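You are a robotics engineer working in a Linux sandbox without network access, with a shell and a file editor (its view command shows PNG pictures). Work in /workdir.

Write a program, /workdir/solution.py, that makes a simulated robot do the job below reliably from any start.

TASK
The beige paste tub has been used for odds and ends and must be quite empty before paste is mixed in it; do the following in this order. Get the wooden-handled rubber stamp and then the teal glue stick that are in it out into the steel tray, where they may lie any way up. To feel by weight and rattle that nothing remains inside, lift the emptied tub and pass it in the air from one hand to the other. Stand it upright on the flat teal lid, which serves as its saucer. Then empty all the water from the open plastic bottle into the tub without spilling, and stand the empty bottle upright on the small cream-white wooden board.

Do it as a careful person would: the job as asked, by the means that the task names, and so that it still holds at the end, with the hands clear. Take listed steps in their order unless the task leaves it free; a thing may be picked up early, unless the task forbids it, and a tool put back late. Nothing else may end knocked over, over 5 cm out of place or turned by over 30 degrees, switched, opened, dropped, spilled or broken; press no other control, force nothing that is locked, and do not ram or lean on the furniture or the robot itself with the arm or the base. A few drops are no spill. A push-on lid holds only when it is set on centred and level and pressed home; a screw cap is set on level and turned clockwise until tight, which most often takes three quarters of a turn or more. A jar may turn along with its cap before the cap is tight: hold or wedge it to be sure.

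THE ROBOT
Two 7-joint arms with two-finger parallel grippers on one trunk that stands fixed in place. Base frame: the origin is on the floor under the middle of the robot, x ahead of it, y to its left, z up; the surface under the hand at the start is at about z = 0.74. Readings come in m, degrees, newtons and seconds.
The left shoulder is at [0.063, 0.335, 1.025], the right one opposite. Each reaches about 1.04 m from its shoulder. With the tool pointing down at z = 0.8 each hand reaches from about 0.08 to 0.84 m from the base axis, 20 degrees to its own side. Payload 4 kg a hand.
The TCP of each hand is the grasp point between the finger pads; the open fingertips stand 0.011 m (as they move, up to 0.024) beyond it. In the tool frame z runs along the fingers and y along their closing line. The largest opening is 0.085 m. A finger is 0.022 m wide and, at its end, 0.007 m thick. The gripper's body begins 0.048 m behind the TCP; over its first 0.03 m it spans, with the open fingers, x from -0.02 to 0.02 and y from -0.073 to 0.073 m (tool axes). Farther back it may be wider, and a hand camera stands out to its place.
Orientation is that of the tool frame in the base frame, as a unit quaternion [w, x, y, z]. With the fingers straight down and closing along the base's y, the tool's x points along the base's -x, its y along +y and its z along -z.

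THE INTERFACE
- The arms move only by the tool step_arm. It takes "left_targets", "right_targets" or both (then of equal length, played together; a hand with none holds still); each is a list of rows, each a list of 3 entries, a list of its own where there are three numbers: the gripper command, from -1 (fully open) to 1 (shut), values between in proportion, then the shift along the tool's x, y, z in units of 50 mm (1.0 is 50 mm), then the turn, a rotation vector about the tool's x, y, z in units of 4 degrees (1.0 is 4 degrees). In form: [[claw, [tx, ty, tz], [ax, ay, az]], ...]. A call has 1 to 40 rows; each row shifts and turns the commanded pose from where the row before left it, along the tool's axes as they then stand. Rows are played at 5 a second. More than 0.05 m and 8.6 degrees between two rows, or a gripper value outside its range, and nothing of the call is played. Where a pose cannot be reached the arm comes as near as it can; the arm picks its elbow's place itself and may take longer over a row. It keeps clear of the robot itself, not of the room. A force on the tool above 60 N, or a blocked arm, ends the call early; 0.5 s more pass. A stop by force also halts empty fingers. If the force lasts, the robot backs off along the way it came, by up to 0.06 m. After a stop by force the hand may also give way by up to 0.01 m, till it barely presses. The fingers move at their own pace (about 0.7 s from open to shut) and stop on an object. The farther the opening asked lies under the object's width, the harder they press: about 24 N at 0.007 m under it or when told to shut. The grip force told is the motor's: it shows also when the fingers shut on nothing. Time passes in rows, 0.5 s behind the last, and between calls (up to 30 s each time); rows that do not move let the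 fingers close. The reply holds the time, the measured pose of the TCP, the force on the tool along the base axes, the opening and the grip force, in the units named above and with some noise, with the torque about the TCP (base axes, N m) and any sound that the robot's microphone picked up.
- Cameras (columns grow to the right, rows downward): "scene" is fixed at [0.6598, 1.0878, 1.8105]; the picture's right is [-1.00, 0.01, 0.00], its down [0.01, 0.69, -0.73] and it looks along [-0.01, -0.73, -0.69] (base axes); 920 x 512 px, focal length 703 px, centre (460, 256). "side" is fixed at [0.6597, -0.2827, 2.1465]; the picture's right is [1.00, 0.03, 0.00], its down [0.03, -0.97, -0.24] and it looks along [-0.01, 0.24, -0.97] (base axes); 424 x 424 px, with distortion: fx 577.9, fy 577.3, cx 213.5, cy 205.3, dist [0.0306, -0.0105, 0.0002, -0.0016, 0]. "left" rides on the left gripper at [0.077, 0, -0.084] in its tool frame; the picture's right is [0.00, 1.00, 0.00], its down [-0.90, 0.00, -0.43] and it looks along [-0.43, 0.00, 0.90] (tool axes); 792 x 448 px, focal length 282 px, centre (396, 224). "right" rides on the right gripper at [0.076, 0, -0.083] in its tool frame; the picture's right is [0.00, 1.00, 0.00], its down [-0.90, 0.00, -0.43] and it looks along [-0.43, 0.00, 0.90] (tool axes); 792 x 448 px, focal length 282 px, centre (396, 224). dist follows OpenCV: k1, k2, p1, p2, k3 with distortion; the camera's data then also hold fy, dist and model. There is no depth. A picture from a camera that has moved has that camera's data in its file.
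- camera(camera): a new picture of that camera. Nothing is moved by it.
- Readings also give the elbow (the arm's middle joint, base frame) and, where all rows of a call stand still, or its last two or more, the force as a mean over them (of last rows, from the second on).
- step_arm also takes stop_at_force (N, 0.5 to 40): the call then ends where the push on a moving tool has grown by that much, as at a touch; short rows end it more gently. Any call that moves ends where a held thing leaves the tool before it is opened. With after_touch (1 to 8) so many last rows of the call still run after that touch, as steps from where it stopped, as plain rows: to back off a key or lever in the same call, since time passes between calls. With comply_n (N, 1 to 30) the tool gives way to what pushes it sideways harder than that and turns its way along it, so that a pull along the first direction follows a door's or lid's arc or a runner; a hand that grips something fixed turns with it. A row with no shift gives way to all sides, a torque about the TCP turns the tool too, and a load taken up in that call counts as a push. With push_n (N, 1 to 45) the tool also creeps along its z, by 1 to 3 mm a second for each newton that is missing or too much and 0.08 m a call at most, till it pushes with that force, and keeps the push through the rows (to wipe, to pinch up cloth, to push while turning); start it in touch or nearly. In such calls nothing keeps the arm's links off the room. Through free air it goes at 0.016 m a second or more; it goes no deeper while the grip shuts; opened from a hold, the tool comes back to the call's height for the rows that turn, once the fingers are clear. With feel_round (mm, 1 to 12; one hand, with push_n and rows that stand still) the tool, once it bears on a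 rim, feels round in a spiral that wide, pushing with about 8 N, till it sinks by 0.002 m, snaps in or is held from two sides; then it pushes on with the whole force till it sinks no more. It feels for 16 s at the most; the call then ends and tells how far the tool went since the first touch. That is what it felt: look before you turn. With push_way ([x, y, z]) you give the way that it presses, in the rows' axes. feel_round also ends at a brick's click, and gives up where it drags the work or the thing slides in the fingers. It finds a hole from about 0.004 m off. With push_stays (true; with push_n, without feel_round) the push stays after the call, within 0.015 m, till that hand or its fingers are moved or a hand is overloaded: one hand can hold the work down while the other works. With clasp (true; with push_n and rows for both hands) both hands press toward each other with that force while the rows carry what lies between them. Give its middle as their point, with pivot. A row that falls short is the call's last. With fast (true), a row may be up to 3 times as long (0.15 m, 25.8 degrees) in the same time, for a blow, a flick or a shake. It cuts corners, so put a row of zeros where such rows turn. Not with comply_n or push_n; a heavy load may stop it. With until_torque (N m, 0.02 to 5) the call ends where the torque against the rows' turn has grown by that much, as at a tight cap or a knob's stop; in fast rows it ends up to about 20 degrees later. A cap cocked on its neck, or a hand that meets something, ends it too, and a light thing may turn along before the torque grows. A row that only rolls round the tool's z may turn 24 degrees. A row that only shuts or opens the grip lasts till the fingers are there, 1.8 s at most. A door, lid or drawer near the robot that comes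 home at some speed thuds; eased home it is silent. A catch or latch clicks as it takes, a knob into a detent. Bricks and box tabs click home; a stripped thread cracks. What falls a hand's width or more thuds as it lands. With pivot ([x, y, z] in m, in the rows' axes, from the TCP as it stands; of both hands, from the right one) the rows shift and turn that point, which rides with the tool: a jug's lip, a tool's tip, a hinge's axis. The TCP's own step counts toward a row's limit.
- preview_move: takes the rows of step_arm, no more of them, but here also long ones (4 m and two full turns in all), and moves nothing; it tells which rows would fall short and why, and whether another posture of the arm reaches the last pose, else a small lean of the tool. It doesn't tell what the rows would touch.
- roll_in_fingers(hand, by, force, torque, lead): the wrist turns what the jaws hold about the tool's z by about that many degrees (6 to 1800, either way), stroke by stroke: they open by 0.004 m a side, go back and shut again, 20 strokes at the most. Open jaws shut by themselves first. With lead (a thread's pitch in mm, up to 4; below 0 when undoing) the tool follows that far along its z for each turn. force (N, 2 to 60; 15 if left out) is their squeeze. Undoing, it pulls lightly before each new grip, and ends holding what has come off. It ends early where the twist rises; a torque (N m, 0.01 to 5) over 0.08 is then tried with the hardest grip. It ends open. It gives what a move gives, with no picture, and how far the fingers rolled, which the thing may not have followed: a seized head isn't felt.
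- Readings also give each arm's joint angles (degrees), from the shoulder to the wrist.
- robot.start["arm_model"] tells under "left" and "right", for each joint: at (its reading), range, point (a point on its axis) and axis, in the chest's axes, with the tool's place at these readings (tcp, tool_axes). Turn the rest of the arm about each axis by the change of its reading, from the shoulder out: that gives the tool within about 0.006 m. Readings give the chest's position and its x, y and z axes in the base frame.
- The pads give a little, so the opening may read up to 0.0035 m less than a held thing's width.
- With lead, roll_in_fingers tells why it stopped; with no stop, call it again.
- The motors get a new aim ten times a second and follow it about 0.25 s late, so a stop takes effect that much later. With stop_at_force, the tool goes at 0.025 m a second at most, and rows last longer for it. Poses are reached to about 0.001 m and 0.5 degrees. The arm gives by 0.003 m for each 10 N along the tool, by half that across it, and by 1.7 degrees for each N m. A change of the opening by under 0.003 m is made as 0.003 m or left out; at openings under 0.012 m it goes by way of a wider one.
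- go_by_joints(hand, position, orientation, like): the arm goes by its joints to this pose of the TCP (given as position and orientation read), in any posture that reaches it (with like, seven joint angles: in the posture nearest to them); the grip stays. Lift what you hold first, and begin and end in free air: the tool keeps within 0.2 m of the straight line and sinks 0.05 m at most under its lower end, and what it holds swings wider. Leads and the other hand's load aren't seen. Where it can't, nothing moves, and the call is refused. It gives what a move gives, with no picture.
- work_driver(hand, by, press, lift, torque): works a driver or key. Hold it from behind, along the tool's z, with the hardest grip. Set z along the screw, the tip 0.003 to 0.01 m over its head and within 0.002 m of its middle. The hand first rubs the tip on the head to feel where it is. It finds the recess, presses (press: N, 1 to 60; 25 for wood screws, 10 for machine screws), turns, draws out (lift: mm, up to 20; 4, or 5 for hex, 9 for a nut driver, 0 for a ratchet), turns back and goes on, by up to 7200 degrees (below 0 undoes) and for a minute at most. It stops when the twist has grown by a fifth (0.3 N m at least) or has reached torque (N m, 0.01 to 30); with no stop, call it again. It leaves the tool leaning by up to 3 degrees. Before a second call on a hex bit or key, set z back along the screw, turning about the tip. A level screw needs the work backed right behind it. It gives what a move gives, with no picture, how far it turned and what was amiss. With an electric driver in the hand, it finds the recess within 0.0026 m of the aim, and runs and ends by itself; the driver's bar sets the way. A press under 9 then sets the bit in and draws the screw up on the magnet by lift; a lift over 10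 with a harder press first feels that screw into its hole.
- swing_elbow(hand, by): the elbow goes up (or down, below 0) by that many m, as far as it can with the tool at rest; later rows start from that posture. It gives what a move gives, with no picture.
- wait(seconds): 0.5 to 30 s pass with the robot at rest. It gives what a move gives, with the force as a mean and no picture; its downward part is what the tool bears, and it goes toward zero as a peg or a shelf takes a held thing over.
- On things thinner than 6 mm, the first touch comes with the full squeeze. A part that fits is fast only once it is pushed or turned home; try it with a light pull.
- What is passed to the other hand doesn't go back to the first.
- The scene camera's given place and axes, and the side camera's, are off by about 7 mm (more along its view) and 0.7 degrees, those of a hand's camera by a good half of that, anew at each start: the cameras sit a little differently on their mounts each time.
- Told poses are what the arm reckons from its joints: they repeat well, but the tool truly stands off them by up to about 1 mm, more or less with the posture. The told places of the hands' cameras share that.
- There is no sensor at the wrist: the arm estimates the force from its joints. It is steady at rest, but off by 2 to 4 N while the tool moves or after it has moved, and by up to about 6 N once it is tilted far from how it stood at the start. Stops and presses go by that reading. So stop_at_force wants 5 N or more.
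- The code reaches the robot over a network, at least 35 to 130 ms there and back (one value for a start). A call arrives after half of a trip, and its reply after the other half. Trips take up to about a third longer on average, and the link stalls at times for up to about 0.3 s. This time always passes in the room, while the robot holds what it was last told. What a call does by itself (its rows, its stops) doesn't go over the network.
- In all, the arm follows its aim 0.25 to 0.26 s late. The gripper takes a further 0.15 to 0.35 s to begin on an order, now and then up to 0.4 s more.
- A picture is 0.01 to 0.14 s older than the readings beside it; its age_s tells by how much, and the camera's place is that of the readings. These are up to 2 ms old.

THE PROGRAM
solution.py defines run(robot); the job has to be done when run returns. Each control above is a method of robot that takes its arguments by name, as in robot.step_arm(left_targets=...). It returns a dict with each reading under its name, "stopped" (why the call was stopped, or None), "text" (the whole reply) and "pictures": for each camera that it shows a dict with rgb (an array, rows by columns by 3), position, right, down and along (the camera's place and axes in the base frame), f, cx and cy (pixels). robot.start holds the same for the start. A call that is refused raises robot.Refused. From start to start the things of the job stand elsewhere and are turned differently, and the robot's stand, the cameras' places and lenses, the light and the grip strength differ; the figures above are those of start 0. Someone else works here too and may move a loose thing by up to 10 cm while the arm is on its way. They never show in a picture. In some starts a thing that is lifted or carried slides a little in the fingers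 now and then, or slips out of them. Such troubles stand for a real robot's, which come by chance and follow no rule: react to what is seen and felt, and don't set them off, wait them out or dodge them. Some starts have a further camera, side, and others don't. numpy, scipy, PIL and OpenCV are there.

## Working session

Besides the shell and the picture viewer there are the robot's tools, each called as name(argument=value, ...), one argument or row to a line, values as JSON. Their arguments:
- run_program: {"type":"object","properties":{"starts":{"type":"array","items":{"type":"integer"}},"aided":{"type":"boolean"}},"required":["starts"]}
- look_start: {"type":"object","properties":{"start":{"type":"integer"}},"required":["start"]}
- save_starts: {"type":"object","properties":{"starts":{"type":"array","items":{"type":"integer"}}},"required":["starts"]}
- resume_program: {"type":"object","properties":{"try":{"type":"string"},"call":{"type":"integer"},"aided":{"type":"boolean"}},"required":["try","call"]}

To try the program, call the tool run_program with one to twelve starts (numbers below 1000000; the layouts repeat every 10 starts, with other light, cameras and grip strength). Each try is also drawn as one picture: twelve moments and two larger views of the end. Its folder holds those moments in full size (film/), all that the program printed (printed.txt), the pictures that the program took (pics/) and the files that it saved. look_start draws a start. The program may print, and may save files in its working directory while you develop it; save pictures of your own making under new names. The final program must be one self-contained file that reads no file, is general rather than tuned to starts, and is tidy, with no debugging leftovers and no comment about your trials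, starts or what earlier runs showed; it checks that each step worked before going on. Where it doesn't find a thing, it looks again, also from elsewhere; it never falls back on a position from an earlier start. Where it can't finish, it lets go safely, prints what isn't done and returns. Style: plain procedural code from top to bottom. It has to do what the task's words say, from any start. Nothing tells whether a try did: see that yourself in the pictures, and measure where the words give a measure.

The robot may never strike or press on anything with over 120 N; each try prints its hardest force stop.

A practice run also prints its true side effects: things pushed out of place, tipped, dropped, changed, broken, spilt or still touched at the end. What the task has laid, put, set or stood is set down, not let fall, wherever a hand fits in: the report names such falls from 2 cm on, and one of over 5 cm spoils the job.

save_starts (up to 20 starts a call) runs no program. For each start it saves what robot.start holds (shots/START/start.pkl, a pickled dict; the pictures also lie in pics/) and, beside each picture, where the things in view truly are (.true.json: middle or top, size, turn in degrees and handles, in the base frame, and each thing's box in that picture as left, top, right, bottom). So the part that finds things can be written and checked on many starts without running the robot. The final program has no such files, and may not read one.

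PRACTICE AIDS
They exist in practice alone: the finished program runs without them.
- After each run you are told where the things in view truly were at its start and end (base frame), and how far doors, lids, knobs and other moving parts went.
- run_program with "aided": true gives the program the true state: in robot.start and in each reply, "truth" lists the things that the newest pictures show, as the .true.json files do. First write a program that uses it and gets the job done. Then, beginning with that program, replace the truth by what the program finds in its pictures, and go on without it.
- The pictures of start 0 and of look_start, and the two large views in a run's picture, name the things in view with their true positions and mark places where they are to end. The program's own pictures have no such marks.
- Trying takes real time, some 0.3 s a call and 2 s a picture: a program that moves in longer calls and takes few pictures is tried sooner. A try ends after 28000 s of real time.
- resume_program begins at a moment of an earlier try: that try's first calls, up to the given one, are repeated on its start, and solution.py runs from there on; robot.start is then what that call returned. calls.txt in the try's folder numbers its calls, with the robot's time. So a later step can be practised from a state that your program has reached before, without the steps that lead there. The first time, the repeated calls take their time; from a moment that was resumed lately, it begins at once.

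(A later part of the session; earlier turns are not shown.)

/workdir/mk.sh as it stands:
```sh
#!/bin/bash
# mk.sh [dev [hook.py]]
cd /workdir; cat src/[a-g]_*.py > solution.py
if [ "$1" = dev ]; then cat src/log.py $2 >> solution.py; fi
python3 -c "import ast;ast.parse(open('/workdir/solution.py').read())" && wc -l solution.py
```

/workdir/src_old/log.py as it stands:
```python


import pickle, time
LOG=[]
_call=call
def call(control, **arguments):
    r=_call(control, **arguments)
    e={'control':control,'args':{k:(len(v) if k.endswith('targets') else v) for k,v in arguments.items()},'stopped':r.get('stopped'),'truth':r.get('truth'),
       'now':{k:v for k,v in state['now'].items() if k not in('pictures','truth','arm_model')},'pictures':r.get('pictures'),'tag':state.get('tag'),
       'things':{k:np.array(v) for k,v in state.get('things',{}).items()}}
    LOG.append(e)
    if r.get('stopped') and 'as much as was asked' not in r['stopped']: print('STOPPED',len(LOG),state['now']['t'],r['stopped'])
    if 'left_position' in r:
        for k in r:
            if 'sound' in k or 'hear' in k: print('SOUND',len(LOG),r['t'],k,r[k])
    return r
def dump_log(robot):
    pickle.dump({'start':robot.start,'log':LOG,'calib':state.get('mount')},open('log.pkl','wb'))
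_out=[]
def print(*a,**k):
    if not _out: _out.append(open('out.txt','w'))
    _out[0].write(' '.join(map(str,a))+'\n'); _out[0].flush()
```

run_program(
  starts=[310,421,532,643,754,865],
)

```text
start 310: the program ran to its end; ended at 392 s after 213 calls; force stops 0; side effects: none; picture: runs/038_start310/film.png
truly, at the start (base frame, m): rubber stamp middle [0.623, -0.063, 0.791], turned -142.0 degrees; steel tray top [0.466, 0.218, 0.744], turned -166.0 degrees; glue stick middle [0.583, -0.095, 0.808], turned -139.0 degrees; paste tub middle [0.611, -0.071, 0.778], turned -140.0 degrees; tub lid middle [0.424, -0.108, 0.746], turned -142.0 degrees; water bottle middle [0.66, -0.219, 0.846], turned -131.0 degrees; primed board middle [0.958, 0.234, 0.744], turned -169.0 degrees; steel tray middle [0.466, 0.218, 0.753], turned -166.0 degrees; pot sharpener middle [0.532, 0.232, 0.76], turned -135.0 degrees; paper ball middle [0.509, -0.367, 0.757]; ruler middle [0.611, 0.28, 0.764], turned -112.0 degrees
truly, at the end (base frame, m): rubber stamp middle [0.406, 0.199, 0.783], turned -84.0 degrees; steel tray top [0.466, 0.218, 0.744], turned -166.0 degrees; glue stick middle [0.459, 0.24, 0.792], turned -31.0 degrees; paste tub middle [0.424, -0.106, 0.791], turned 24.0 degrees; tub lid middle [0.424, -0.108, 0.746], turned -142.0 degrees; water bottle middle [0.963, 0.233, 0.854], turned -79.0 degrees; primed board middle [0.958, 0.234, 0.744], turned -169.0 degrees; sponge middle [0.41, -0.452, 0.756]; paper ball middle [0.509, -0.367, 0.757]; practice sheet middle [0.593, -0.494, 0.74], its own corners [[0.615, -0.368, 0.74], [0.467, -0.516, 0.74], [0.571, -0.621, 0.74], [0.72, -0.472, 0.74]], 100% lying open; paper ball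 middle [0.383, -0.551, 0.755]; ruler middle [0.611, 0.28, 0.764], turned -112.0 degrees; shavings drawer middle [0.485, -0.71, 0.763], slid to 0.0 (shut 0.0, open 0.046); pot sharpener middle [0.532, 0.232, 0.76], turned -135.0 degrees; sharpener crank middle [0.443, -0.759, 0.801], turned to 0.0 degrees (shut 0.0, open 360.0); 2B pencil middle [0.728, -0.544, 0.744], turned -131.0 degrees
truly, parts that move: shavings drawer slides from 0 (shut) to 46 (open) mm: 0 at the start, 0 to 0 on the way, 0 at the end; sharpener crank turns from 0 (shut) to 360 (open) degrees: 0 at the start, 0 to 0 on the way, 0 at the end
Done: find the things
Done: get the stamp into the tray
Done: get the glue stick into the tray
Done: pass the tub from hand to hand
Done: stand the tub on its lid
Done: pour the water into the tub
Done: stand the bottle on the board

start 421: the program ran to its end; ended at 405 s after 211 calls; force stops 0; side effects: none; picture: runs/038_start421/film.png
truly, at the start (base frame, m): rubber stamp middle [0.623, -0.063, 0.791], turned -142.0 degrees; steel tray top [0.466, 0.218, 0.744], turned -166.0 degrees; glue stick middle [0.583, -0.095, 0.808], turned -139.0 degrees; paste tub middle [0.611, -0.071, 0.778], turned -140.0 degrees; tub lid middle [0.448, -0.133, 0.746], turned -5.0 degrees; water bottle middle [0.528, -0.288, 0.846], turned 46.0 degrees; primed board middle [0.88, 0.132, 0.744], turned 29.0 degrees
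truly, at the end (base frame, m): rubber stamp middle [0.402, 0.2, 0.783], turned -87.0 degrees; steel tray top [0.466, 0.218, 0.744], turned -166.0 degrees; glue stick middle [0.46, 0.221, 0.792], turned -50.0 degrees; paste tub middle [0.447, -0.132, 0.791], turned -61.0 degrees; tub lid middle [0.448, -0.133, 0.746], turned -5.0 degrees; water bottle middle [0.876, 0.135, 0.855], turned 9.0 degrees; primed board middle [0.88, 0.132, 0.744], turned 29.0 degrees; sponge middle [0.41, -0.452, 0.756]; paper ball middle [0.509, -0.367, 0.757]; practice sheet middle [0.593, -0.494, 0.74], its own corners [[0.615, -0.368, 0.74], [0.467, -0.516, 0.74], [0.571, -0.621, 0.74], [0.72, -0.472, 0.74]], 100% lying open; paper ball middle [0.383, -0.551, 0.755]; ruler middle [0.611, 0.28, 0.764], turned -112.0 degrees; pot sharpener middle [0.532, 0.232, 0.76], turned -135.0 degrees; shavings drawer middle [0.485, -0.71, 0.763], slid to 0.0 (shut 0.0, open 0.046); sharpener crank middle [0.443, -0.759, 0.801], turned to 0.0 degrees (shut 0.0, open 360.0); 2B pencil middle [0.728, -0.544, 0.744], turned -131.0 degrees
truly, parts that move: shavings drawer slides from 0 (shut) to 46 (open) mm: 0 at the start, 0 to 0 on the way, 0 at the end; sharpener crank turns from 0 (shut) to 360 (open) degrees: 0 at the start, 0 to 0 on the way, 0 at the end
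Done: find the things
Done: get the stamp into the tray
Done: get the glue stick into the tray
Done: pass the tub from hand to hand
Done: stand the tub on its lid
Done: pour the water into the tub
Done: stand the bottle on the board

start 532: the program ran to its end; ended at 372 s after 204 calls; force stops 0; side effects: none; picture: runs/038_start532/film.png
truly, at the start (base frame, m): rubber stamp middle [0.694, -0.063, 0.791], turned -142.0 degrees; steel tray top [0.536, 0.218, 0.744], turned -166.0 degrees; glue stick middle [0.654, -0.095, 0.808], turned -139.0 degrees; paste tub middle [0.682, -0.071, 0.778], turned -140.0 degrees; tub lid middle [0.501, -0.102, 0.746], turned 33.0 degrees; water bottle middle [0.677, -0.263, 0.846], turned 96.0 degrees; primed board middle [0.952, 0.233, 0.744], turned -142.0 degrees; steel tray middle [0.536, 0.218, 0.753], turned -166.0 degrees; pot sharpener middle [0.603, 0.232, 0.76], turned -135.0 degrees; ruler middle [0.681, 0.28, 0.764], turned -112.0 degrees
truly, at the end (base frame, m): rubber stamp middle [0.488, 0.204, 0.783], turned -98.0 degrees; steel tray top [0.536, 0.218, 0.744], turned -166.0 degrees; glue stick middle [0.541, 0.238, 0.792], turned -108.0 degrees; paste tub middle [0.501, -0.101, 0.791], turned -64.0 degrees; tub lid middle [0.501, -0.102, 0.746], turned 33.0 degrees; water bottle middle [0.951, 0.234, 0.854], turned 151.0 degrees; primed board middle [0.952, 0.233, 0.744], turned -142.0 degrees; sponge middle [0.481, -0.452, 0.756]; paper ball middle [0.453, -0.551, 0.755]; paper ball middle [0.579, -0.367, 0.757]; practice sheet middle [0.664, -0.494, 0.74], its own corners [[0.686, -0.368, 0.74], [0.538, -0.516, 0.74], [0.642, -0.621, 0.74], [0.791, -0.472, 0.74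]], 100% lying open; ruler middle [0.681, 0.28, 0.764], turned -112.0 degrees; pot sharpener middle [0.603, 0.232, 0.76], turned -135.0 degrees; steel tray middle [0.536, 0.218, 0.753], turned -166.0 degrees
truly, parts that move: shavings drawer slides from 0 (shut) to 46 (open) mm: 0 at the start, 0 to 0 on the way, 0 at the end; sharpener crank turns from 0 (shut) to 360 (open) degrees: 0 at the start, 0 to 0 on the way, 0 at the end
Done: find the things
Done: get the stamp into the tray
Done: get the glue stick into the tray
Done: pass the tub from hand to hand
Done: stand the tub on its lid
Done: pour the water into the tub
Done: stand the bottle on the board

start 643: the program ran to its end; ended at 455 s after 243 calls; force stops 0; side effects: water bottle tipped; picture: runs/038_start643/film.png
truly, at the start (base frame, m): rubber stamp middle [0.623, -0.063, 0.791], turned -142.0 degrees; steel tray top [0.466, 0.218, 0.744], turned -166.0 degrees; glue stick middle [0.583, -0.095, 0.808], turned -139.0 degrees; paste tub middle [0.611, -0.071, 0.778], turned -140.0 degrees; tub lid middle [0.475, -0.147, 0.746], turned 146.0 degrees; water bottle middle [0.619, -0.253, 0.846], turned -138.0 degrees; primed board middle [0.873, 0.148, 0.744], turned -50.0 degrees; paper ball middle [0.509, -0.367, 0.757]; sponge middle [0.41, -0.452, 0.756]
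truly, at the end (base frame, m): rubber stamp middle [0.399, 0.198, 0.783], turned -85.0 degrees; steel tray top [0.466, 0.218, 0.744], turned -166.0 degrees; glue stick middle [0.465, 0.219, 0.792], turned -34.0 degrees; paste tub middle [0.475, -0.147, 0.791], turned -42.0 degrees; tub lid middle [0.475, -0.147, 0.746], turned 146.0 degrees; water bottle middle [0.89, 0.3, 0.773], turned 141.0 degrees; primed board middle [0.873, 0.148, 0.744], turned -50.0 degrees; sponge middle [0.41, -0.452, 0.756]; paper ball middle [0.509, -0.367, 0.757]; practice sheet middle [0.593, -0.494, 0.74], its own corners [[0.615, -0.368, 0.74], [0.467, -0.516, 0.74], [0.571, -0.621, 0.74], [0.72, -0.472, 0.74]], 100% lying open; paper ball middle [0.383, -0.551, 0.755]; ruler middle [0.611, 0.28, 0.764], turned -112.0 degrees; shavings drawer middle [0.485, -0.71, 0.763], slid to 0.0 (shut 0.0, open 0.046); pot sharpener middle [0.532, 0.232, 0.76], turned -135.0 degrees; sharpener crank middle [0.443, -0.759, 0.801], turned to 0.0 degrees (shut 0.0, open 360.0); 2B pencil middle [0.728, -0.544, 0.744], turned -131.0 degrees
truly, parts that move: shavings drawer slides from 0 (shut) to 46 (open) mm: 0 at the start, 0 to 0 on the way, 0 at the end; sharpener crank turns from 0 (shut) to 360 (open) degrees: 0 at the start, 0 to 0 on the way, 0 at the end
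Done: find the things
Done: get the stamp into the tray
Done: get the glue stick into the tray
Done: pass the tub from hand to hand
Done: stand the tub on its lid
Done: pour the water into the tub
Trying again, as the bottle hangs askew in the right hand.
Trying again, as the right hand finds no way to the bottle.
Trying again, as the right hand finds no way to the bottle.
Trying again, as the right hand finds no way to the bottle.
Trying again, as the right hand finds no way to the bottle.
Trying again, as the right hand finds no way to the bottle.
Trying again, as the right hand finds no way to the bottle.
Trying again, as the right hand finds no way to the bottle.
Not done: stand the bottle on the board

start 754: the program ran to its end; ended at 398 s after 225 calls; force stops 0; side effects: none; picture: runs/038_start754/film.png
truly, at the start (base frame, m): rubber stamp middle [0.659, -0.098, 0.791], turned -142.0 degrees; steel tray top [0.501, 0.183, 0.744], turned -166.0 degrees; glue stick middle [0.619, -0.13, 0.808], turned -139.0 degrees; paste tub middle [0.647, -0.106, 0.778], turned -140.0 degrees; tub lid middle [0.523, -0.201, 0.746], turned 93.0 degrees; water bottle middle [0.874, -0.365, 0.846], turned 101.0 degrees; primed board middle [0.919, 0.12, 0.744], turned 92.0 degrees
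truly, at the end (base frame, m): rubber stamp middle [0.46, 0.171, 0.783], turned -101.0 degrees; steel tray top [0.501, 0.183, 0.744], turned -166.0 degrees; glue stick middle [0.515, 0.207, 0.792], turned -19.0 degrees; paste tub middle [0.523, -0.203, 0.791], turned -34.0 degrees; tub lid middle [0.523, -0.202, 0.746], turned 93.0 degrees; water bottle middle [0.917, 0.123, 0.855], turned 112.0 degrees; primed board middle [0.919, 0.12, 0.744], turned 92.0 degrees; sponge middle [0.446, -0.488, 0.756]; paper ball middle [0.544, -0.402, 0.757]; paper ball middle [0.418, -0.587, 0.755]; practice sheet middle [0.629, -0.53, 0.74], its own corners [[0.651, -0.403, 0.74], [0.502, -0.551, 0.74], [0.607, -0.656, 0.74], [0.755, -0.508, 0.74]], 100% lying open; ruler middle [0.646, 0.244, 0.764], turned -112.0 degrees; shavings drawer middle [0.521, -0.745, 0.763], slid to 0.0 (shut 0.0, open 0.046); pot sharpener middle [0.568, 0.196, 0.76], turned -135.0 degrees; lid middle [0.771, -0.389, 0.746], turned -135.0 degrees
truly, parts that move: shavings drawer slides from 0 (shut) to 46 (open) mm: 0 at the start, 0 to 0 on the way, 0 at the end
Done: find the things
Done: get the stamp into the tray
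Done: get the glue stick into the tray
Done: pass the tub from hand to hand
Done: stand the tub on its lid
Done: pour the water into the tub
Trying again, as the bottle has slipped in the right hand.
Done: stand the bottle on the board

start 865: the program ran to its end; ended at 387 s after 207 calls; force stops 0; side effects: none; picture: runs/038_start865/film.png
truly, at the start (base frame, m): rubber stamp middle [0.623, -0.063, 0.791], turned -142.0 degrees; steel tray top [0.466, 0.218, 0.744], turned -166.0 degrees; glue stick middle [0.583, -0.095, 0.808], turned -139.0 degrees; paste tub middle [0.611, -0.071, 0.778], turned -140.0 degrees; tub lid middle [0.325, -0.006, 0.746], turned 76.0 degrees; water bottle middle [0.585, -0.233, 0.846], turned -95.0 degrees; primed board middle [0.905, 0.136, 0.744], turned -33.0 degrees; steel tray middle [0.466, 0.218, 0.753], turned -166.0 degrees; pot sharpener middle [0.532, 0.232, 0.76], turned -135.0 degrees; ruler middle [0.611, 0.28, 0.764], turned -112.0 degrees; paper ball middle [0.509, -0.367, 0.757]
truly, at the end (base frame, m): rubber stamp middle [0.416, 0.202, 0.783], turned -85.0 degrees; steel tray top [0.466, 0.218, 0.744], turned -166.0 degrees; glue stick middle [0.468, 0.238, 0.792], turned -20.0 degrees; paste tub middle [0.327, -0.007, 0.791], turned -21.0 degrees; tub lid middle [0.324, -0.006, 0.746], turned 76.0 degrees; water bottle middle [0.906, 0.138, 0.855], turned -74.0 degrees; primed board middle [0.905, 0.136, 0.744], turned -33.0 degrees; sponge middle [0.41, -0.452, 0.756]; paper ball middle [0.509, -0.367, 0.757]; practice sheet middle [0.593, -0.494, 0.74], its own corners [[0.615, -0.368, 0.74], [0.467, -0.516, 0.74], [0.571, -0.621, 0.74], [0.72, -0.472, 0.74]],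 100% lying open; paper ball middle [0.383, -0.551, 0.755]; ruler middle [0.611, 0.28, 0.764], turned -112.0 degrees; shavings drawer middle [0.485, -0.71, 0.763], slid to 0.0 (shut 0.0, open 0.046); pot sharpener middle [0.532, 0.232, 0.76], turned -135.0 degrees; sharpener crank middle [0.443, -0.759, 0.801], turned to 0.0 degrees (shut 0.0, open 360.0); 2B pencil middle [0.728, -0.544, 0.744], turned -131.0 degrees
truly, parts that move: shavings drawer slides from 0 (shut) to 46 (open) mm: 0 at the start, 0 to 0 on the way, 0 at the end; sharpener crank turns from 0 (shut) to 360 (open) degrees: 0 at the start, 0 to 0 on the way, 0 at the end
Done: find the things
Done: get the stamp into the tray
Done: get the glue stick into the tray
Done: pass the tub from hand to hand
Done: stand the tub on its lid
Done: pour the water into the tub
Done: stand the bottle on the board
```

View /workdir/runs/038_start643/film.png

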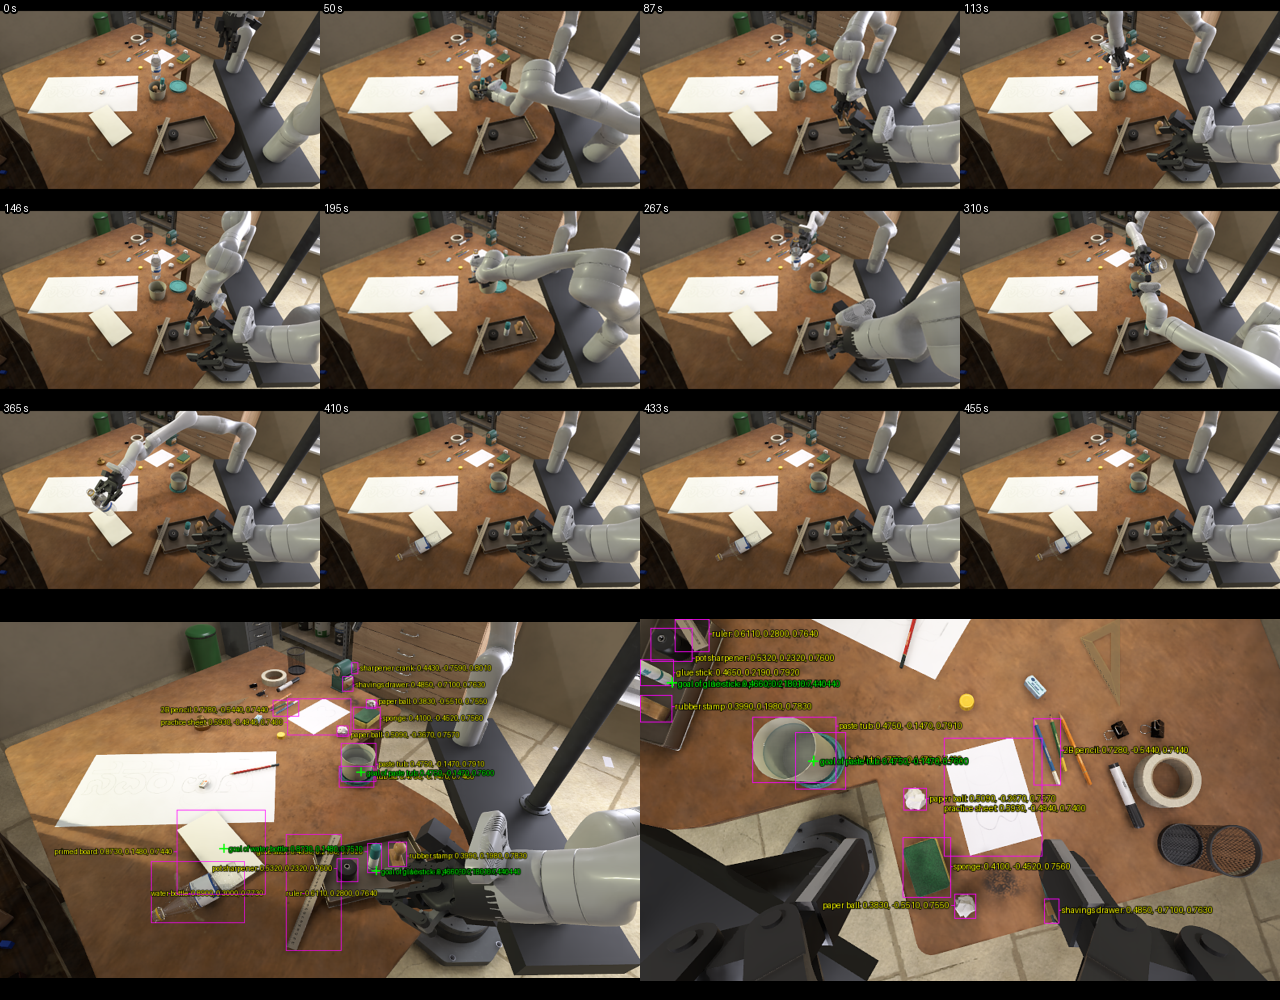

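```bash
cd /workdir; for r in runs/038_start643 runs/038_start754; do echo -n "$r "; awk '{printf "%s", substr($4,1,1)}' $r/calls.txt; echo; done; awk 'NR>=176' runs/038_start643/calls.txt | tr '\n' ';'; ls runs/038_start643/pics | grep png | tail -45 | tr '\n' ' '
```

```text
runs/038_start643 cccssccssccssscccsssscccsswswssssgsswscccwswssscccsscccscccsswswswscccwswssscccsscccsswswswscccsscccssssswsscccwscccwswscccsscccsssscccscccsswswswssccccccwscccwscccwscccwscccwswwsswsssgsscccsswsscccscccwswswswswssscccsscccscccscccscccscccscccs
runs/038_start754 cccssccssccssscccsssscccsswswssswscccwswssscccsscccscccsswswswscccwswssscccsscccsswswswscccsscccssssswsscccwscccwswscccsscccsssscccscccsswswswsssccccccwscccwscccwscccwscccwswwsswsscccwssswsscccscccwsscccwscccwswscccsscccssccc
176 313.0 s step_arm;177 318.6 s wait;178 319.7 s wait;179 326.5 s step_arm;180 330.5 s step_arm;181 334.0 s wait;182 340.9 s step_arm;183 343.9 s step_arm;184 344.7 s step_arm;185 347.8 s go_by_joints;186 349.4 s step_arm;187 350.9 s step_arm;188 351.0 s camera;189 351.1 s camera;190 351.2 s camera;191 353.4 s step_arm;192 355.4 s step_arm;193 356.4 s wait;194 357.2 s step_arm;195 360.4 s step_arm;196 360.5 s camera;197 360.6 s camera;198 360.7 s camera;199 364.5 s step_arm;200 364.6 s camera;201 364.7 s camera;202 364.8 s camera;203 372.4 s wait;204 378.1 s step_arm;205 379.2 s wait;206 379.9 s step_arm;207 381.0 s wait;208 385.3 s step_arm;209 386.4 s wait;210 387.2 s step_arm;211 388.2 s wait;212 390.3 s step_arm;213 391.5 s step_arm;214 393.4 s step_arm;215 393.5 s camera;216 393.6 s camera;217 393.7 s camera;218 407.7 s step_arm;219 409.6 s step_arm;220 409.9 s camera;221 410.0 s camera;222 410.1 s camera;223 417.5 s step_arm;224 417.8 s camera;225 417.9 s camera;226 418.0 s camera;227 425.2 s step_arm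;228 425.5 s camera;229 425.6 s camera;230 425.7 s camera;231 432.6 s step_arm;232 432.9 s camera;233 433.0 s camera;234 433.1 s camera;235 440.0 s step_arm;236 440.3 s camera;237 440.4 s camera;238 440.5 s camera;239 447.2 s step_arm;240 447.5 s camera;241 447.6 s camera;242 447.7 s camera;243 454.7 s step_arm;172_left.png 173_right.png 174_scene.png 177_left.png 178_right.png 179_scene.png 182_left.png 183_right.png 184_scene.png 187_left.png 188_right.png 189_scene.png 192_left.png 193_right.png 194_scene.png 210_left.png 211_right.png 212_scene.png 218_left.png 219_right.png 220_scene.png 222_left.png 223_right.png 224_scene.png 238_left.png 239_right.png 240_scene.png 243_left.png 244_right.png 245_scene.png 247_left.png 248_right.png 249_scene.png 251_left.png 252_right.png 253_scene.png 255_left.png 256_right.png 257_scene.png 259_left.png 260_right.png 261_scene.png 263_left.png 264_right.png 265_scene.png 
```

```bash
cd /workdir && python3 -c "
from PIL import Image, ImageDraw
p='runs/038_start643/pics/'
N=('192_left','193_right','194_scene','210_left','211_right','212_scene','218_left','219_right','220_scene','222_left','223_right','224_scene')
W=Image.new('RGB',(1584,1192))
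for k,n in enumerate(N):
    i=Image.open(p+n+'.png').convert('RGB').resize((528,298),Image.LANCZOS); ImageDraw.Draw(i).text((4,4),n,fill='yellow'); W.paste(i,((k%3)*528,(k//3)*298))
W.save('v/a.png')"; ./mk.sh dev
```

```text
1805 solution.py
```

View /workdir/v/a.png

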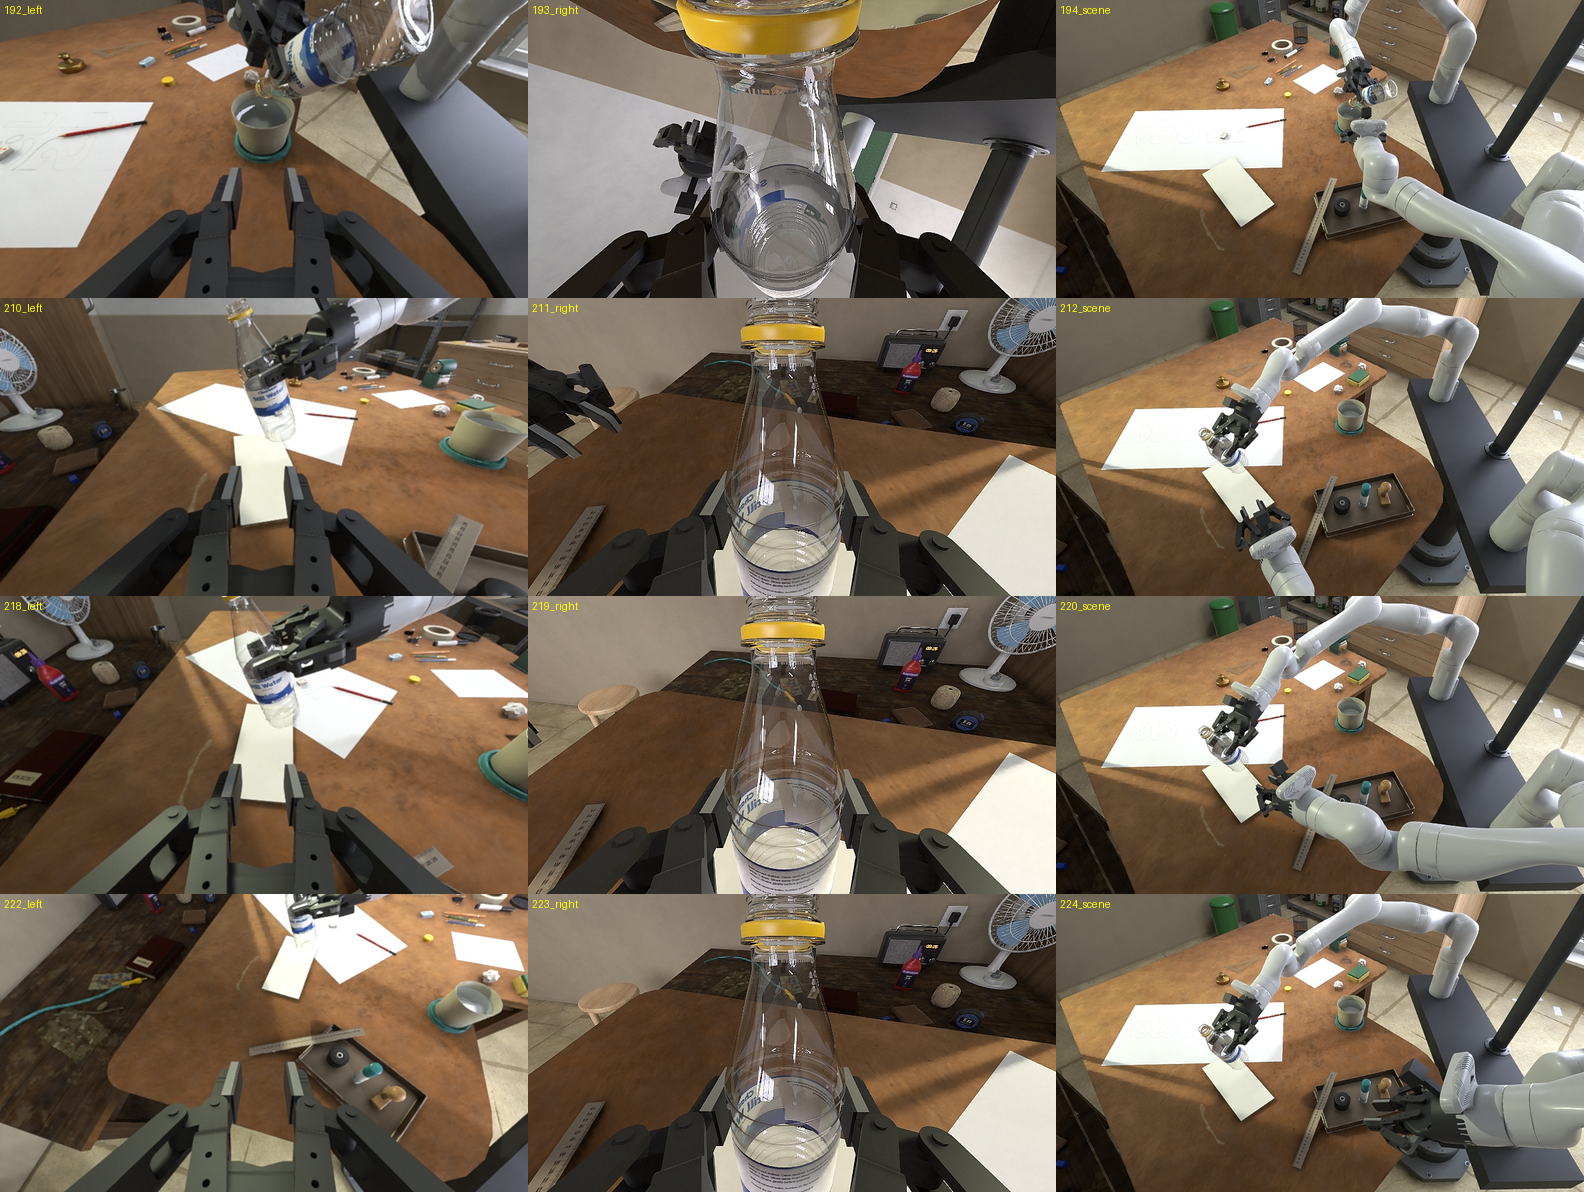

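run_program(
  starts=[643,754],
  aided=true,
)

```text
start 643: the program ran to its end; ended at 514 s after 280 calls; force stops 0; side effects: none; picture: runs/039_start643/film.png
truly, at the start (base frame, m): rubber stamp middle [0.623, -0.063, 0.791], turned -142.0 degrees; steel tray top [0.466, 0.218, 0.744], turned -166.0 degrees; glue stick middle [0.583, -0.095, 0.808], turned -139.0 degrees; paste tub middle [0.611, -0.071, 0.778], turned -140.0 degrees; tub lid middle [0.475, -0.147, 0.746], turned 146.0 degrees; water bottle middle [0.619, -0.253, 0.846], turned -138.0 degrees; primed board middle [0.873, 0.148, 0.744], turned -50.0 degrees; paper ball middle [0.509, -0.367, 0.757]; sponge middle [0.41, -0.452, 0.756]
truly, at the end (base frame, m): rubber stamp middle [0.398, 0.198, 0.783], turned -86.0 degrees; steel tray top [0.466, 0.218, 0.744], turned -166.0 degrees; glue stick middle [0.464, 0.218, 0.792], turned -34.0 degrees; paste tub middle [0.475, -0.148, 0.791], turned -36.0 degrees; tub lid middle [0.475, -0.147, 0.746], turned 146.0 degrees; water bottle middle [0.873, 0.148, 0.855], turned -139.0 degrees; primed board middle [0.873, 0.148, 0.744], turned -50.0 degrees; sponge middle [0.41, -0.452, 0.756]; paper ball middle [0.509, -0.367, 0.757]; practice sheet middle [0.593, -0.494, 0.74], its own corners [[0.615, -0.368, 0.74], [0.467, -0.516, 0.74], [0.571, -0.621, 0.74], [0.72, -0.472, 0.74]], 100% lying open; paper ball middle [0.383, -0.551, 0.755]; ruler middle [0.611, 0.28, 0.764], turned -112.0 degrees; shavings drawer middle [0.485, -0.71, 0.763], slid to 0.0 (shut 0.0, open 0.046); pot sharpener middle [0.532, 0.232, 0.76], turned -135.0 degrees; sharpener crank middle [0.443, -0.759, 0.801], turned to 0.0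 degrees (shut 0.0, open 360.0); 2B pencil middle [0.728, -0.544, 0.744], turned -131.0 degrees
truly, parts that move: shavings drawer slides from 0 (shut) to 46 (open) mm: 0 at the start, 0 to 0 on the way, 0 at the end; sharpener crank turns from 0 (shut) to 360 (open) degrees: 0 at the start, 0 to 0 on the way, 0 at the end
206 Trying again, as the bottle does not stand true on the board.

start 754: the program ran to its end; ended at 349 s after 205 calls; force stops 0; side effects: none; picture: runs/039_start754/film.png
truly, at the start (base frame, m): rubber stamp middle [0.659, -0.098, 0.791], turned -142.0 degrees; steel tray top [0.501, 0.183, 0.744], turned -166.0 degrees; glue stick middle [0.619, -0.13, 0.808], turned -139.0 degrees; paste tub middle [0.647, -0.106, 0.778], turned -140.0 degrees; tub lid middle [0.523, -0.201, 0.746], turned 93.0 degrees; water bottle middle [0.874, -0.365, 0.846], turned 101.0 degrees; primed board middle [0.919, 0.12, 0.744], turned 92.0 degrees
truly, at the end (base frame, m): rubber stamp middle [0.461, 0.17, 0.783], turned -100.0 degrees; steel tray top [0.501, 0.183, 0.744], turned -166.0 degrees; glue stick middle [0.514, 0.207, 0.792], turned -19.0 degrees; paste tub middle [0.523, -0.202, 0.791], turned -30.0 degrees; tub lid middle [0.523, -0.202, 0.746], turned 93.0 degrees; water bottle middle [0.914, 0.117, 0.855], turned 120.0 degrees; primed board middle [0.919, 0.12, 0.744], turned 92.0 degrees; sponge middle [0.446, -0.488, 0.756]; paper ball middle [0.544, -0.402, 0.757]; paper ball middle [0.418, -0.587, 0.755]; practice sheet middle [0.629, -0.53, 0.74], its own corners [[0.651, -0.403, 0.74], [0.502, -0.551, 0.74], [0.607, -0.656, 0.74], [0.755, -0.508, 0.74]], 100% lying open; ruler middle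 [0.646, 0.244, 0.764], turned -112.0 degrees; shavings drawer middle [0.521, -0.745, 0.763], slid to 0.0 (shut 0.0, open 0.046); pot sharpener middle [0.568, 0.196, 0.76], turned -135.0 degrees
truly, parts that move: shavings drawer slides from 0 (shut) to 46 (open) mm: 0 at the start, 0 to 0 on the way, 0 at the end
```

```bash
cd /workdir && awk -F'[[ ]' '$2>=143' runs/039_start643/out.txt | grep -v -E "find (lid|tray|glue|stamp|tub|board)" | cut -c1-170; cat w3.py; python3 w3.py 039_start643 right 148 275 | cut -c1-150 | grep -v camera | head -80
```

```text
[147 t274 c75]   enter right the tub n18 k78 s0.90 4 [0.42, -0.16, 0.96] y105 p20 dq123
[148 t280 c78]   enter left a view n307 k25 s2.15 1 [0.47, 0.06, 0.92] y-90 p25 dq1
[154 t280 c80]   hold bottle [0.395, -0.168, 0.849] 15d ERR [0, -1, -1] true tilt 15 q0.54->0.57 by 1mm 2d
[159 t287 c81]   hold bottle [0.29, -0.165, 0.803] 50d ERR [-1, -1, 1] true tilt 50 q0.41->0.45 by 1mm 0d
[164 t295 c82]   hold bottle [0.25, -0.143, 0.827] 75d ERR [0, -1, 2] true tilt 75 q0.57->0.57 by 0mm 0d
[169 t303 c84]   hold bottle [0.257, -0.109, 0.892] 100d ERR [0, -1, 0] true tilt 99 q0.52->0.57 by 2mm 1d
[174 t310 c85]   hold bottle [0.369, -0.044, 1.001] 135d ERR [0, 0, -1] true tilt 133 q0.36->0.39 by 1mm 1d
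[179 t327 c85] Done: pour the water into the tub
[180 t330 c85]   enter left its place of rest n44 k3 s0.99 1 [0.5, 0.47, 1.1] y-60 p40 dq1
[182 t340 c87]   enter right the board n204 k9 s0.93 1 [0.87, 0.15, 0.94] y55 p18 dq12
[183 t344 c89]   enter left a view n291 k41 s2.30 1 [0.69, 0.25, 0.98] y-30 p25 dq1
[186 t344 c90]   hold bottle [0.872, 0.147, 0.827] 2d ERR [0, 1, 1] true tilt 2 q0.24->0.64 by 6mm 2d
[191 t348 c91]   hold bottle [0.87, 0.143, 0.765] 8d ERR [1, 3, 4] true tilt 21 q0.14->0.43 by 9mm 8d
[199 t360 c91]   touch right 6.0mm calls 6
[202 t360 c92]   hold bottle [0.862, 0.131, 0.753] 10d ERR [3, 1, 1] true tilt 12 q0.26->0.51 by 4mm 11d
[206 t366 c92] Trying again, as the bottle does not stand true on the board.
[211 t374 c94]   enter left a view n309 k41 s2.33 1 [0.67, 0.24, 0.92] y-30 p25 dq0
[214 t374 c95]   hold bottle [0.84, 0.12, 0.784] 12d ERR [-1, -1, 1] true tilt 12 q0.47->0.51 by 4mm 2d
[215 t379 c95]   enter left its place of rest n44 k1 s0.98 1 [0.5, 0.47, 1.1] y-30 p40 dq1
[218 t379 c99]   enter FAILED right a bare spot 0
[224 t393 c99]   touch right 25.4mm calls 6
[229 t397 c100]   find bottle True [0.839, 0.12, 0.748] 0d ERR [-1, 0, 0] true tilt 0 q0.45
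[234 t406 c100]   enter right its place of rest n42 k3 s0.78 J [0.5, -0.47, 1.1] y60 p40 dq1
[236 t426 c114]   enter left the bottle n12 k10 s1.98 1 [0.75, 0.17, 1.0] y-30 p20 dq21
[239 t426 c124]   find bottle True [0.839, 0.12, 0.748] 0d ERR [-1, 0, 0] true tilt 0 q0.40
[243 t438 c125]   find bottle True [0.84, 0.12, 0.748] 0d ERR [0, 0, 0] true tilt 0 q0.43
[245 t445 c125]   take left bottle 0.0597 [-1.9, -0.2, -0.4]
[251 t456 c127]   enter left the board n364 k12 s1.00 1 [0.87, 0.15, 0.94] y-30 p20 dq9
[252 t462 c129]   enter right a view n192 k65 s2.06 1 [0.77, -0.03, 0.98] y60 p25 dq1
[255 t462 c131]   hold bottle [0.872, 0.148, 0.828] 0d ERR [0, 1, 1] true tilt 0 q0.63->0.63 by 0mm 0d
[260 t467 c133]   hold bottle [0.874, 0.148, 0.768] 0d ERR [-1, 1, 0] true tilt 0 q0.59->0.59 by 0mm 0d
[264 t475 c133]   touch left 0.3mm calls 2
[267 t475 c134]   hold bottle [0.872, 0.148, 0.748] 0d ERR [-1, 0, 0] true tilt 0 q0.55->0.55 by 0mm 0d
[272 t480 c135]   find bottle True [0.873, 0.149, 0.748] 0d ERR [0, 1, 0] true tilt 0 q0.53
[272 t480 c135] Done: stand the bottle on the board
[273 t485 c135]   enter left its place of rest n44 k1 s0.98 1 [0.5, 0.47, 1.1] y-30 p40 dq1
[274 t489 c135]   enter right its place of rest n44 k0 s0.98 1 [0.5, -0.47, 1.1] y30 p60 dq0
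[277 t489 c146]   find bottle False [0.873, 0.149, 0.748] 0d ERR [0, 1, 0] true tilt 0 q0.28
[278 t510 c153]   enter left a view n331 k45 s2.24 1 [0.67, 0.2, 0.95] y-15 p25 dq0
[280 t514 c153]   enter left its place of rest n44 k0 s0.97 1 [0.5, 0.47, 1.1] y-30 p60 dq1
[280 t514 c153]   find bottle True [0.873, 0.149, 0.748] 0d ERR [0, 1, 0] true tilt 0 q0.43
from dev import *
L=load(sys.argv[1]); hand=sys.argv[2]; a,b=map(int,sys.argv[3:5]); name=sys.argv[5] if len(sys.argv)>5 else 'bottle'
for i in range(a-1,min(b,len(L['log']))):
    e=L['log'][i]; n=e['now']; state['now']=n; p=pose_of(hand)
    T=[(t['centre'],t.get('tilt')) for t in e['truth'] or [] if t['name']==NAMES[name] and 'centre' in t]
    print(i+1,e['control'],*e['args'].values(),round(n['t'],1),np.round(n[hand+'_position'],3),f"y{bearing(p[:3,2]):.0f} p{90-angle_between(p[:3,2],-UP):.0f}",n[hand+'_gripper_width'],n[hand+'_grasp_force'],n[hand+'_wrist_force'],*T)
148 step_arm 13 280.4 [ 0.425 -0.159  0.96 ] y105 p20 0.0591 30.6 [0.3, 0.1, -6.3] ([0.422, -0.159, 0.952], 15)
155 wait 0.5 283.4 [ 0.425 -0.159  0.96 ] y105 p20 0.0591 30.6 [0.3, 0.0, -6.3] ([0.422, -0.159, 0.952], 15)
156 step_arm 13 286.6 [ 0.378 -0.156  0.876] y104 p19 0.0591 30.6 [1.7, -1.9, -7.1] ([0.371, -0.156, 0.871], 50)
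160 wait 0.5 289.1 [ 0.378 -0.156  0.877] y104 p19 0.0591 30.3 [1.9, -2.0, -7.1] ([0.372, -0.156, 0.871], 50)
161 step_arm 26 295.0 [ 0.361 -0.145  0.855] y104 p19 0.0591 31.0 [0.3, -1.4, -7.1] ([0.353, -0.144, 0.853], 75)
165 wait 0.5 297.5 [ 0.361 -0.145  0.855] y104 p19 0.0591 31.1 [0.4, -1.8, -7.1] ([0.353, -0.144, 0.852], 75)
166 step_arm 26 303.2 [ 0.369 -0.129  0.873] y103 p21 0.0591 30.0 [0.9, -2.4, -5.1] ([0.36, -0.127, 0.875], 99)
170 wait 0.5 305.7 [ 0.369 -0.129  0.873] y103 p21 0.0591 28.7 [0.9, -2.4, -4.3] ([0.36, -0.127, 0.874], 99)
171 step_arm 18 310.1 [ 0.427 -0.102  0.921] y104 p22 0.0591 28.2 [0.4, -2.0, -3.8] ([0.423, -0.097, 0.927], 133)
175 wait 0.5 312.5 [ 0.427 -0.102  0.921] y104 p22 0.0591 28.5 [0.4, -2.0, -3.9] ([0.423, -0.097, 0.927], 133)
176 step_arm 1 313.2 [ 0.43  -0.102  0.923] y104 p22 0.0591 28.4 [-0.1, -2.6, -3.2] ([0.426, -0.097, 0.929], 133)
177 wait 5 318.8 [ 0.43  -0.102  0.923] y104 p22 0.0591 28.9 [-0.1, -2.6, -3.2] ([0.426, -0.097, 0.929], 133)
178 wait 0.5 319.9 [ 0.43  -0.102  0.923] y104 p22 0.0591 28.4 [-0.1, -2.6, -3.3] ([0.426, -0.097, 0.929], 133)
179 step_arm 31 326.8 [ 0.423 -0.16   0.96 ] y105 p18 0.0591 28.0 [1.0, -1.3, -4.0] ([0.421, -0.159, 0.951], 15)
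180 step_arm 13 330.0 [ 0.423 -0.16   0.96 ] y104 p18 0.0591 28.0 [0.8, -4.4, -3.7] ([0.421, -0.16, 0.951], 15)
181 wait 0.5 333.1 [ 0.423 -0.16   0.96 ] y104 p18 0.0591 28.2 [0.7, -4.4, -3.8] ([0.421, -0.159, 0.951], 15)
182 step_arm 31 339.8 [0.873 0.148 0.943] y55 p18 0.0588 27.7 [0.2, 1.4, -6.5] ([0.87, 0.144, 0.933], 2)
183 step_arm 9 344.4 [0.872 0.149 0.944] y55 p18 0.0588 27.5 [0.9, 1.8, -6.2] ([0.87, 0.145, 0.933], 2)
187 wait 0.5 346.9 [0.872 0.149 0.943] y55 p18 0.0588 27.7 [0.0, 2.1, -7.4] ([0.87, 0.145, 0.933], 2)
188 step_arm 5 348.5 [0.875 0.153 0.884] y55 p20 0.0603 1.0 [-0.7, 1.9, -6.2] ([0.875, 0.152, 0.871], 4)
192 wait 0.5 351.0 [0.874 0.153 0.884] y55 p20 0.0588 29.6 [0.6, 1.9, -4.3] ([0.874, 0.153, 0.867], 19)
193 step_arm 3 352.2 [0.87  0.144 0.881] y55 p12 0.0588 29.6 [1.9, 2.0, -6.1] ([0.871, 0.145, 0.865], 12)
194 wait 0.5 353.3 [0.87  0.144 0.881] y55 p12 0.0588 29.3 [2.4, 2.4, -6.3] ([0.871, 0.145, 0.865], 12)
195 step_arm 15 5 355.4 [0.869 0.144 0.873] y55 p12 0.0588 29.1 [2.2, 2.3, -3.3] ([0.871, 0.145, 0.857], 12)
196 wait 0.5 356.4 [0.869 0.144 0.873] y55 p12 0.0588 29.1 [2.2, 2.3, -3.5] ([0.871, 0.145, 0.857], 12)
197 step_arm 1 357.2 [0.87  0.144 0.877] y55 p12 0.0588 29.5 [0.2, 2.3, -7.0] ([0.871, 0.145, 0.861], 12)
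198 wait 0.5 358.3 [0.87  0.144 0.877] y55 p12 0.0588 29.7 [1.0, 3.4, -6.6] ([0.871, 0.145, 0.861], 12)
199 step_arm 13 5 359.9 [0.869 0.145 0.873] y55 p12 0.0588 29.8 [0.6, 2.3, -3.4] ([0.87, 0.146, 0.857], 12)
203 wait 0.5 362.3 [0.869 0.145 0.873] y55 p12 0.0588 29.0 [0.6, 2.2, -3.7] ([0.87, 0.146, 0.857], 12)
204 step_arm 4 363.6 [0.865 0.141 0.883] y55 p12 0.0588 29.8 [-0.2, 3.0, -6.1] ([0.866, 0.142, 0.867], 12)
205 wait 0.5 364.7 [0.865 0.141 0.883] y55 p12 0.0588 29.6 [0.2, 2.8, -6.4] ([0.866, 0.142, 0.867], 12)
206 step_arm 2 365.9 [0.854 0.135 0.904] y55 p12 0.0588 29.4 [0.8, 1.2, -5.7] ([0.855, 0.137, 0.888], 12)
207 step_arm 1 366.6 [0.854 0.136 0.903] y55 p12 0.0588 29.9 [0.3, 0.1, -4.7] ([0.855, 0.137, 0.887], 12)
208 step_arm 7 368.6 [0.854 0.136 0.903] y55 p12 0.0588 29.2 [2.0, 1.5, -5.2] ([0.855, 0.137, 0.887], 12)
209 wait 0.5 369.7 [0.854 0.136 0.903] y55 p12 0.0588 29.9 [1.9, 2.1, -5.0] ([0.855, 0.137, 0.887], 12)
210 step_arm 1 370.5 [0.854 0.136 0.903] y55 p12 0.0588 29.0 [1.9, 2.0, -5.0] ([0.855, 0.137, 0.887], 12)
211 step_arm 4 374.1 [0.854 0.136 0.903] y55 p12 0.0588 29.4 [1.8, 1.6, -4.0] ([0.855, 0.137, 0.887], 12)
215 step_arm 10 378.7 [0.854 0.135 0.903] y55 p12 0.0588 29.0 [2.3, 1.2, -4.2] ([0.855, 0.136, 0.887], 12)
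219 wait 0.5 384.2 [0.854 0.135 0.903] y55 p12 0.0588 29.5 [2.5, 1.3, -4.3] ([0.855, 0.136, 0.887], 12)
220 step_arm 36 5 388.8 [0.853 0.136 0.873] y55 p12 0.0588 29.4 [0.3, 3.6, -3.5] ([0.854, 0.137, 0.857], 12)
221 wait 0.5 389.8 [0.853 0.136 0.873] y55 p12 0.0588 29.3 [0.4, 3.5, -3.7] ([0.854, 0.137, 0.857], 12)
222 step_arm 1 390.6 [0.853 0.136 0.876] y55 p12 0.0588 29.4 [0.8, 3.3, -6.1] ([0.854, 0.137, 0.86], 12)
223 wait 0.5 391.7 [0.853 0.136 0.877] y55 p12 0.0588 29.1 [1.7, 3.0, -6.6] ([0.854, 0.137, 0.86], 12)
224 step_arm 23 5 393.4 [0.853 0.136 0.873] y55 p12 0.0588 29.2 [2.3, 2.0, -5.2] ([0.854, 0.137, 0.857], 12)
225 step_arm 1 394.6 [0.853 0.136 0.873] y55 p12 0.0837 0.0 [2.4, 1.8, -5.9] ([0.842, 0.122, 0.855], 2)
226 step_arm 7 396.6 [0.809 0.071 0.889] y55 p12 0.0837 0.1 [1.2, 3.8, -4.8] ([0.84, 0.12, 0.855], 0)
230 step_arm 3 398.8 [0.809 0.072 0.95 ] y55 p12 0.0837 0.1 [0.9, 3.2, -7.5] ([0.84, 0.12, 0.855], 0)
231 step_arm 5 400.4 [0.809 0.071 1.07 ] y55 p12 0.0837 0.0 [-0.9, 1.6, -5.7] ([0.84, 0.12, 0.855], 0)
232 go_by_joints right [0.4999997100893433, -0.4699997045661507, 1.0999998071140094] [np.float64(-0.2113085119906682), np.float64(0.7848856552914631),
233 step_arm 1 405.4 [ 0.501 -0.471  1.1  ] y60 p40 0.0837 0.0 [0.7, 0.9, -2.2] ([0.84, 0.12, 0.855], 0)
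234 step_arm 1 406.1 [ 0.5   -0.469  1.1  ] y60 p40 0.0837 0.0 [0.0, 2.4, -3.1] ([0.84, 0.12, 0.855], 0)
235 step_arm 1 417.0 [ 0.5  -0.47  1.1 ] y60 p40 0.0837 0.0 [-0.1, 2.4, -3.3] ([0.84, 0.12, 0.855], 0)
236 step_arm 12 426.0 [ 0.5   -0.469  1.1  ] y60 p40 0.0837 0.0 [0.2, 2.4, -2.9] ([0.84, 0.12, 0.855], 0)
240 step_arm 6 437.6 [ 0.5  -0.47  1.1 ] y60 p40 0.0837 0.0 [-0.1, 2.3, -2.3] ([0.84, 0.12, 0.855], 0)
244 step_arm 11 15 443.4 [ 0.5  -0.47  1.1 ] y60 p40 0.0837 0.1 [-0.4, 2.6, -1.4] ([0.84, 0.12, 0.855], 0)
245 step_arm 1 445.1 [ 0.5  -0.47  1.1 ] y60 p40 0.0837 0.1 [-0.5, 2.7, -1.5] ([0.841, 0.12, 0.854], 0)
246 wait 0.5 446.2 [ 0.5  -0.47  1.1 ] y60 p40 0.0837 0.1 [-0.4, 2.6, -1.5] ([0.841, 0.12, 0.854], 0)
247 step_arm 4 447.6 [ 0.5  -0.47  1.1 ] y60 p40 0.0837 0.0 [-0.5, 2.5, -1.5] ([0.84, 0.12, 0.863], 0)
248 wait 0.5 448.7 [ 0.5  -0.47  1.1 ] y60 p40 0.0837 0.1 [-0.5, 2.6, -1.5] ([0.84, 0.12, 0.863], 0)
249 step_arm 6 450.5 [ 0.5  -0.47  1.1 ] y60 p40 0.0837 0.0 [-0.7, 3.0, -1.3] ([0.841, 0.12, 0.935], 0)
250 wait 0.5 453.6 [ 0.5  -0.47  1.1 ] y60 p40 0.0837 0.0 [-0.7, 3.0, -1.3] ([0.841, 0.12, 0.935], 0)
251 step_arm 3 455.6 [ 0.5  -0.47  1.1 ] y60 p40 0.0837 0.1 [-0.8, 2.9, -1.4] ([0.873, 0.147, 0.934], 0)
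252 step_arm 16 462.5 [ 0.77  -0.034  0.977] y60 p25 0.0837 0.0 [-0.5, 0.5, -5.4] ([0.873, 0.147, 0.934], 0)
256 wait 0.5 465.4 [ 0.77  -0.034  0.976] y60 p25 0.0837 0.1 [-0.8, 0.9, -5.2] ([0.873, 0.147, 0.934], 0)
257 step_arm 6 467.2 [ 0.77  -0.034  0.977] y60 p25 0.0837 0.0 [-0.8, 1.0, -5.2] ([0.874, 0.147, 0.874], 1)
261 wait 0.5 470.1 [ 0.77  -0.034  0.976] y60 p25 0.0837 0.0 [-0.8, 1.0, -5.2] ([0.874, 0.147, 0.874], 0)
262 step_arm 1 470.9 [ 0.77  -0.034  0.976] y60 p25 0.0837 0.0 [-0.8, 1.0, -5.1] ([0.873, 0.147, 0.868], 0)
263 wait 0.5 472.0 [ 0.77  -0.034  0.976] y60 p25 0.0837 0.1 [-0.7, 1.0, -5.2] ([0.873, 0.147, 0.868], 0)
264 step_arm 15 5 474.9 [ 0.77  -0.034  0.977] y60 p25 0.0837 0.1 [-1.2, 1.6, -5.0] ([0.873, 0.148, 0.855], 0)
268 step_arm 1 477.7 [ 0.77  -0.034  0.976] y60 p25 0.0837 0.1 [-1.2, 1.5, -5.1] ([0.873, 0.148, 0.855], 0)
269 step_arm 7 479.8 [ 0.77  -0.034  0.976] y60 p25 0.0837 0.0 [-1.2, 1.6, -5.1] ([0.873, 0.148, 0.855], 0)
273 step_arm 14 485.1 [ 0.77  -0.034  0.977] y60 p25 0.0837 0.0 [1.5, 0.6, -5.1] ([0.873, 0.148, 0.855], 0)
274 step_arm 16 489.1 [ 0.5  -0.47  1.1 ] y30 p60 0.0837 0.1 [1.7, 2.1, -2.5] ([0.873, 0.148, 0.855], 0)
```

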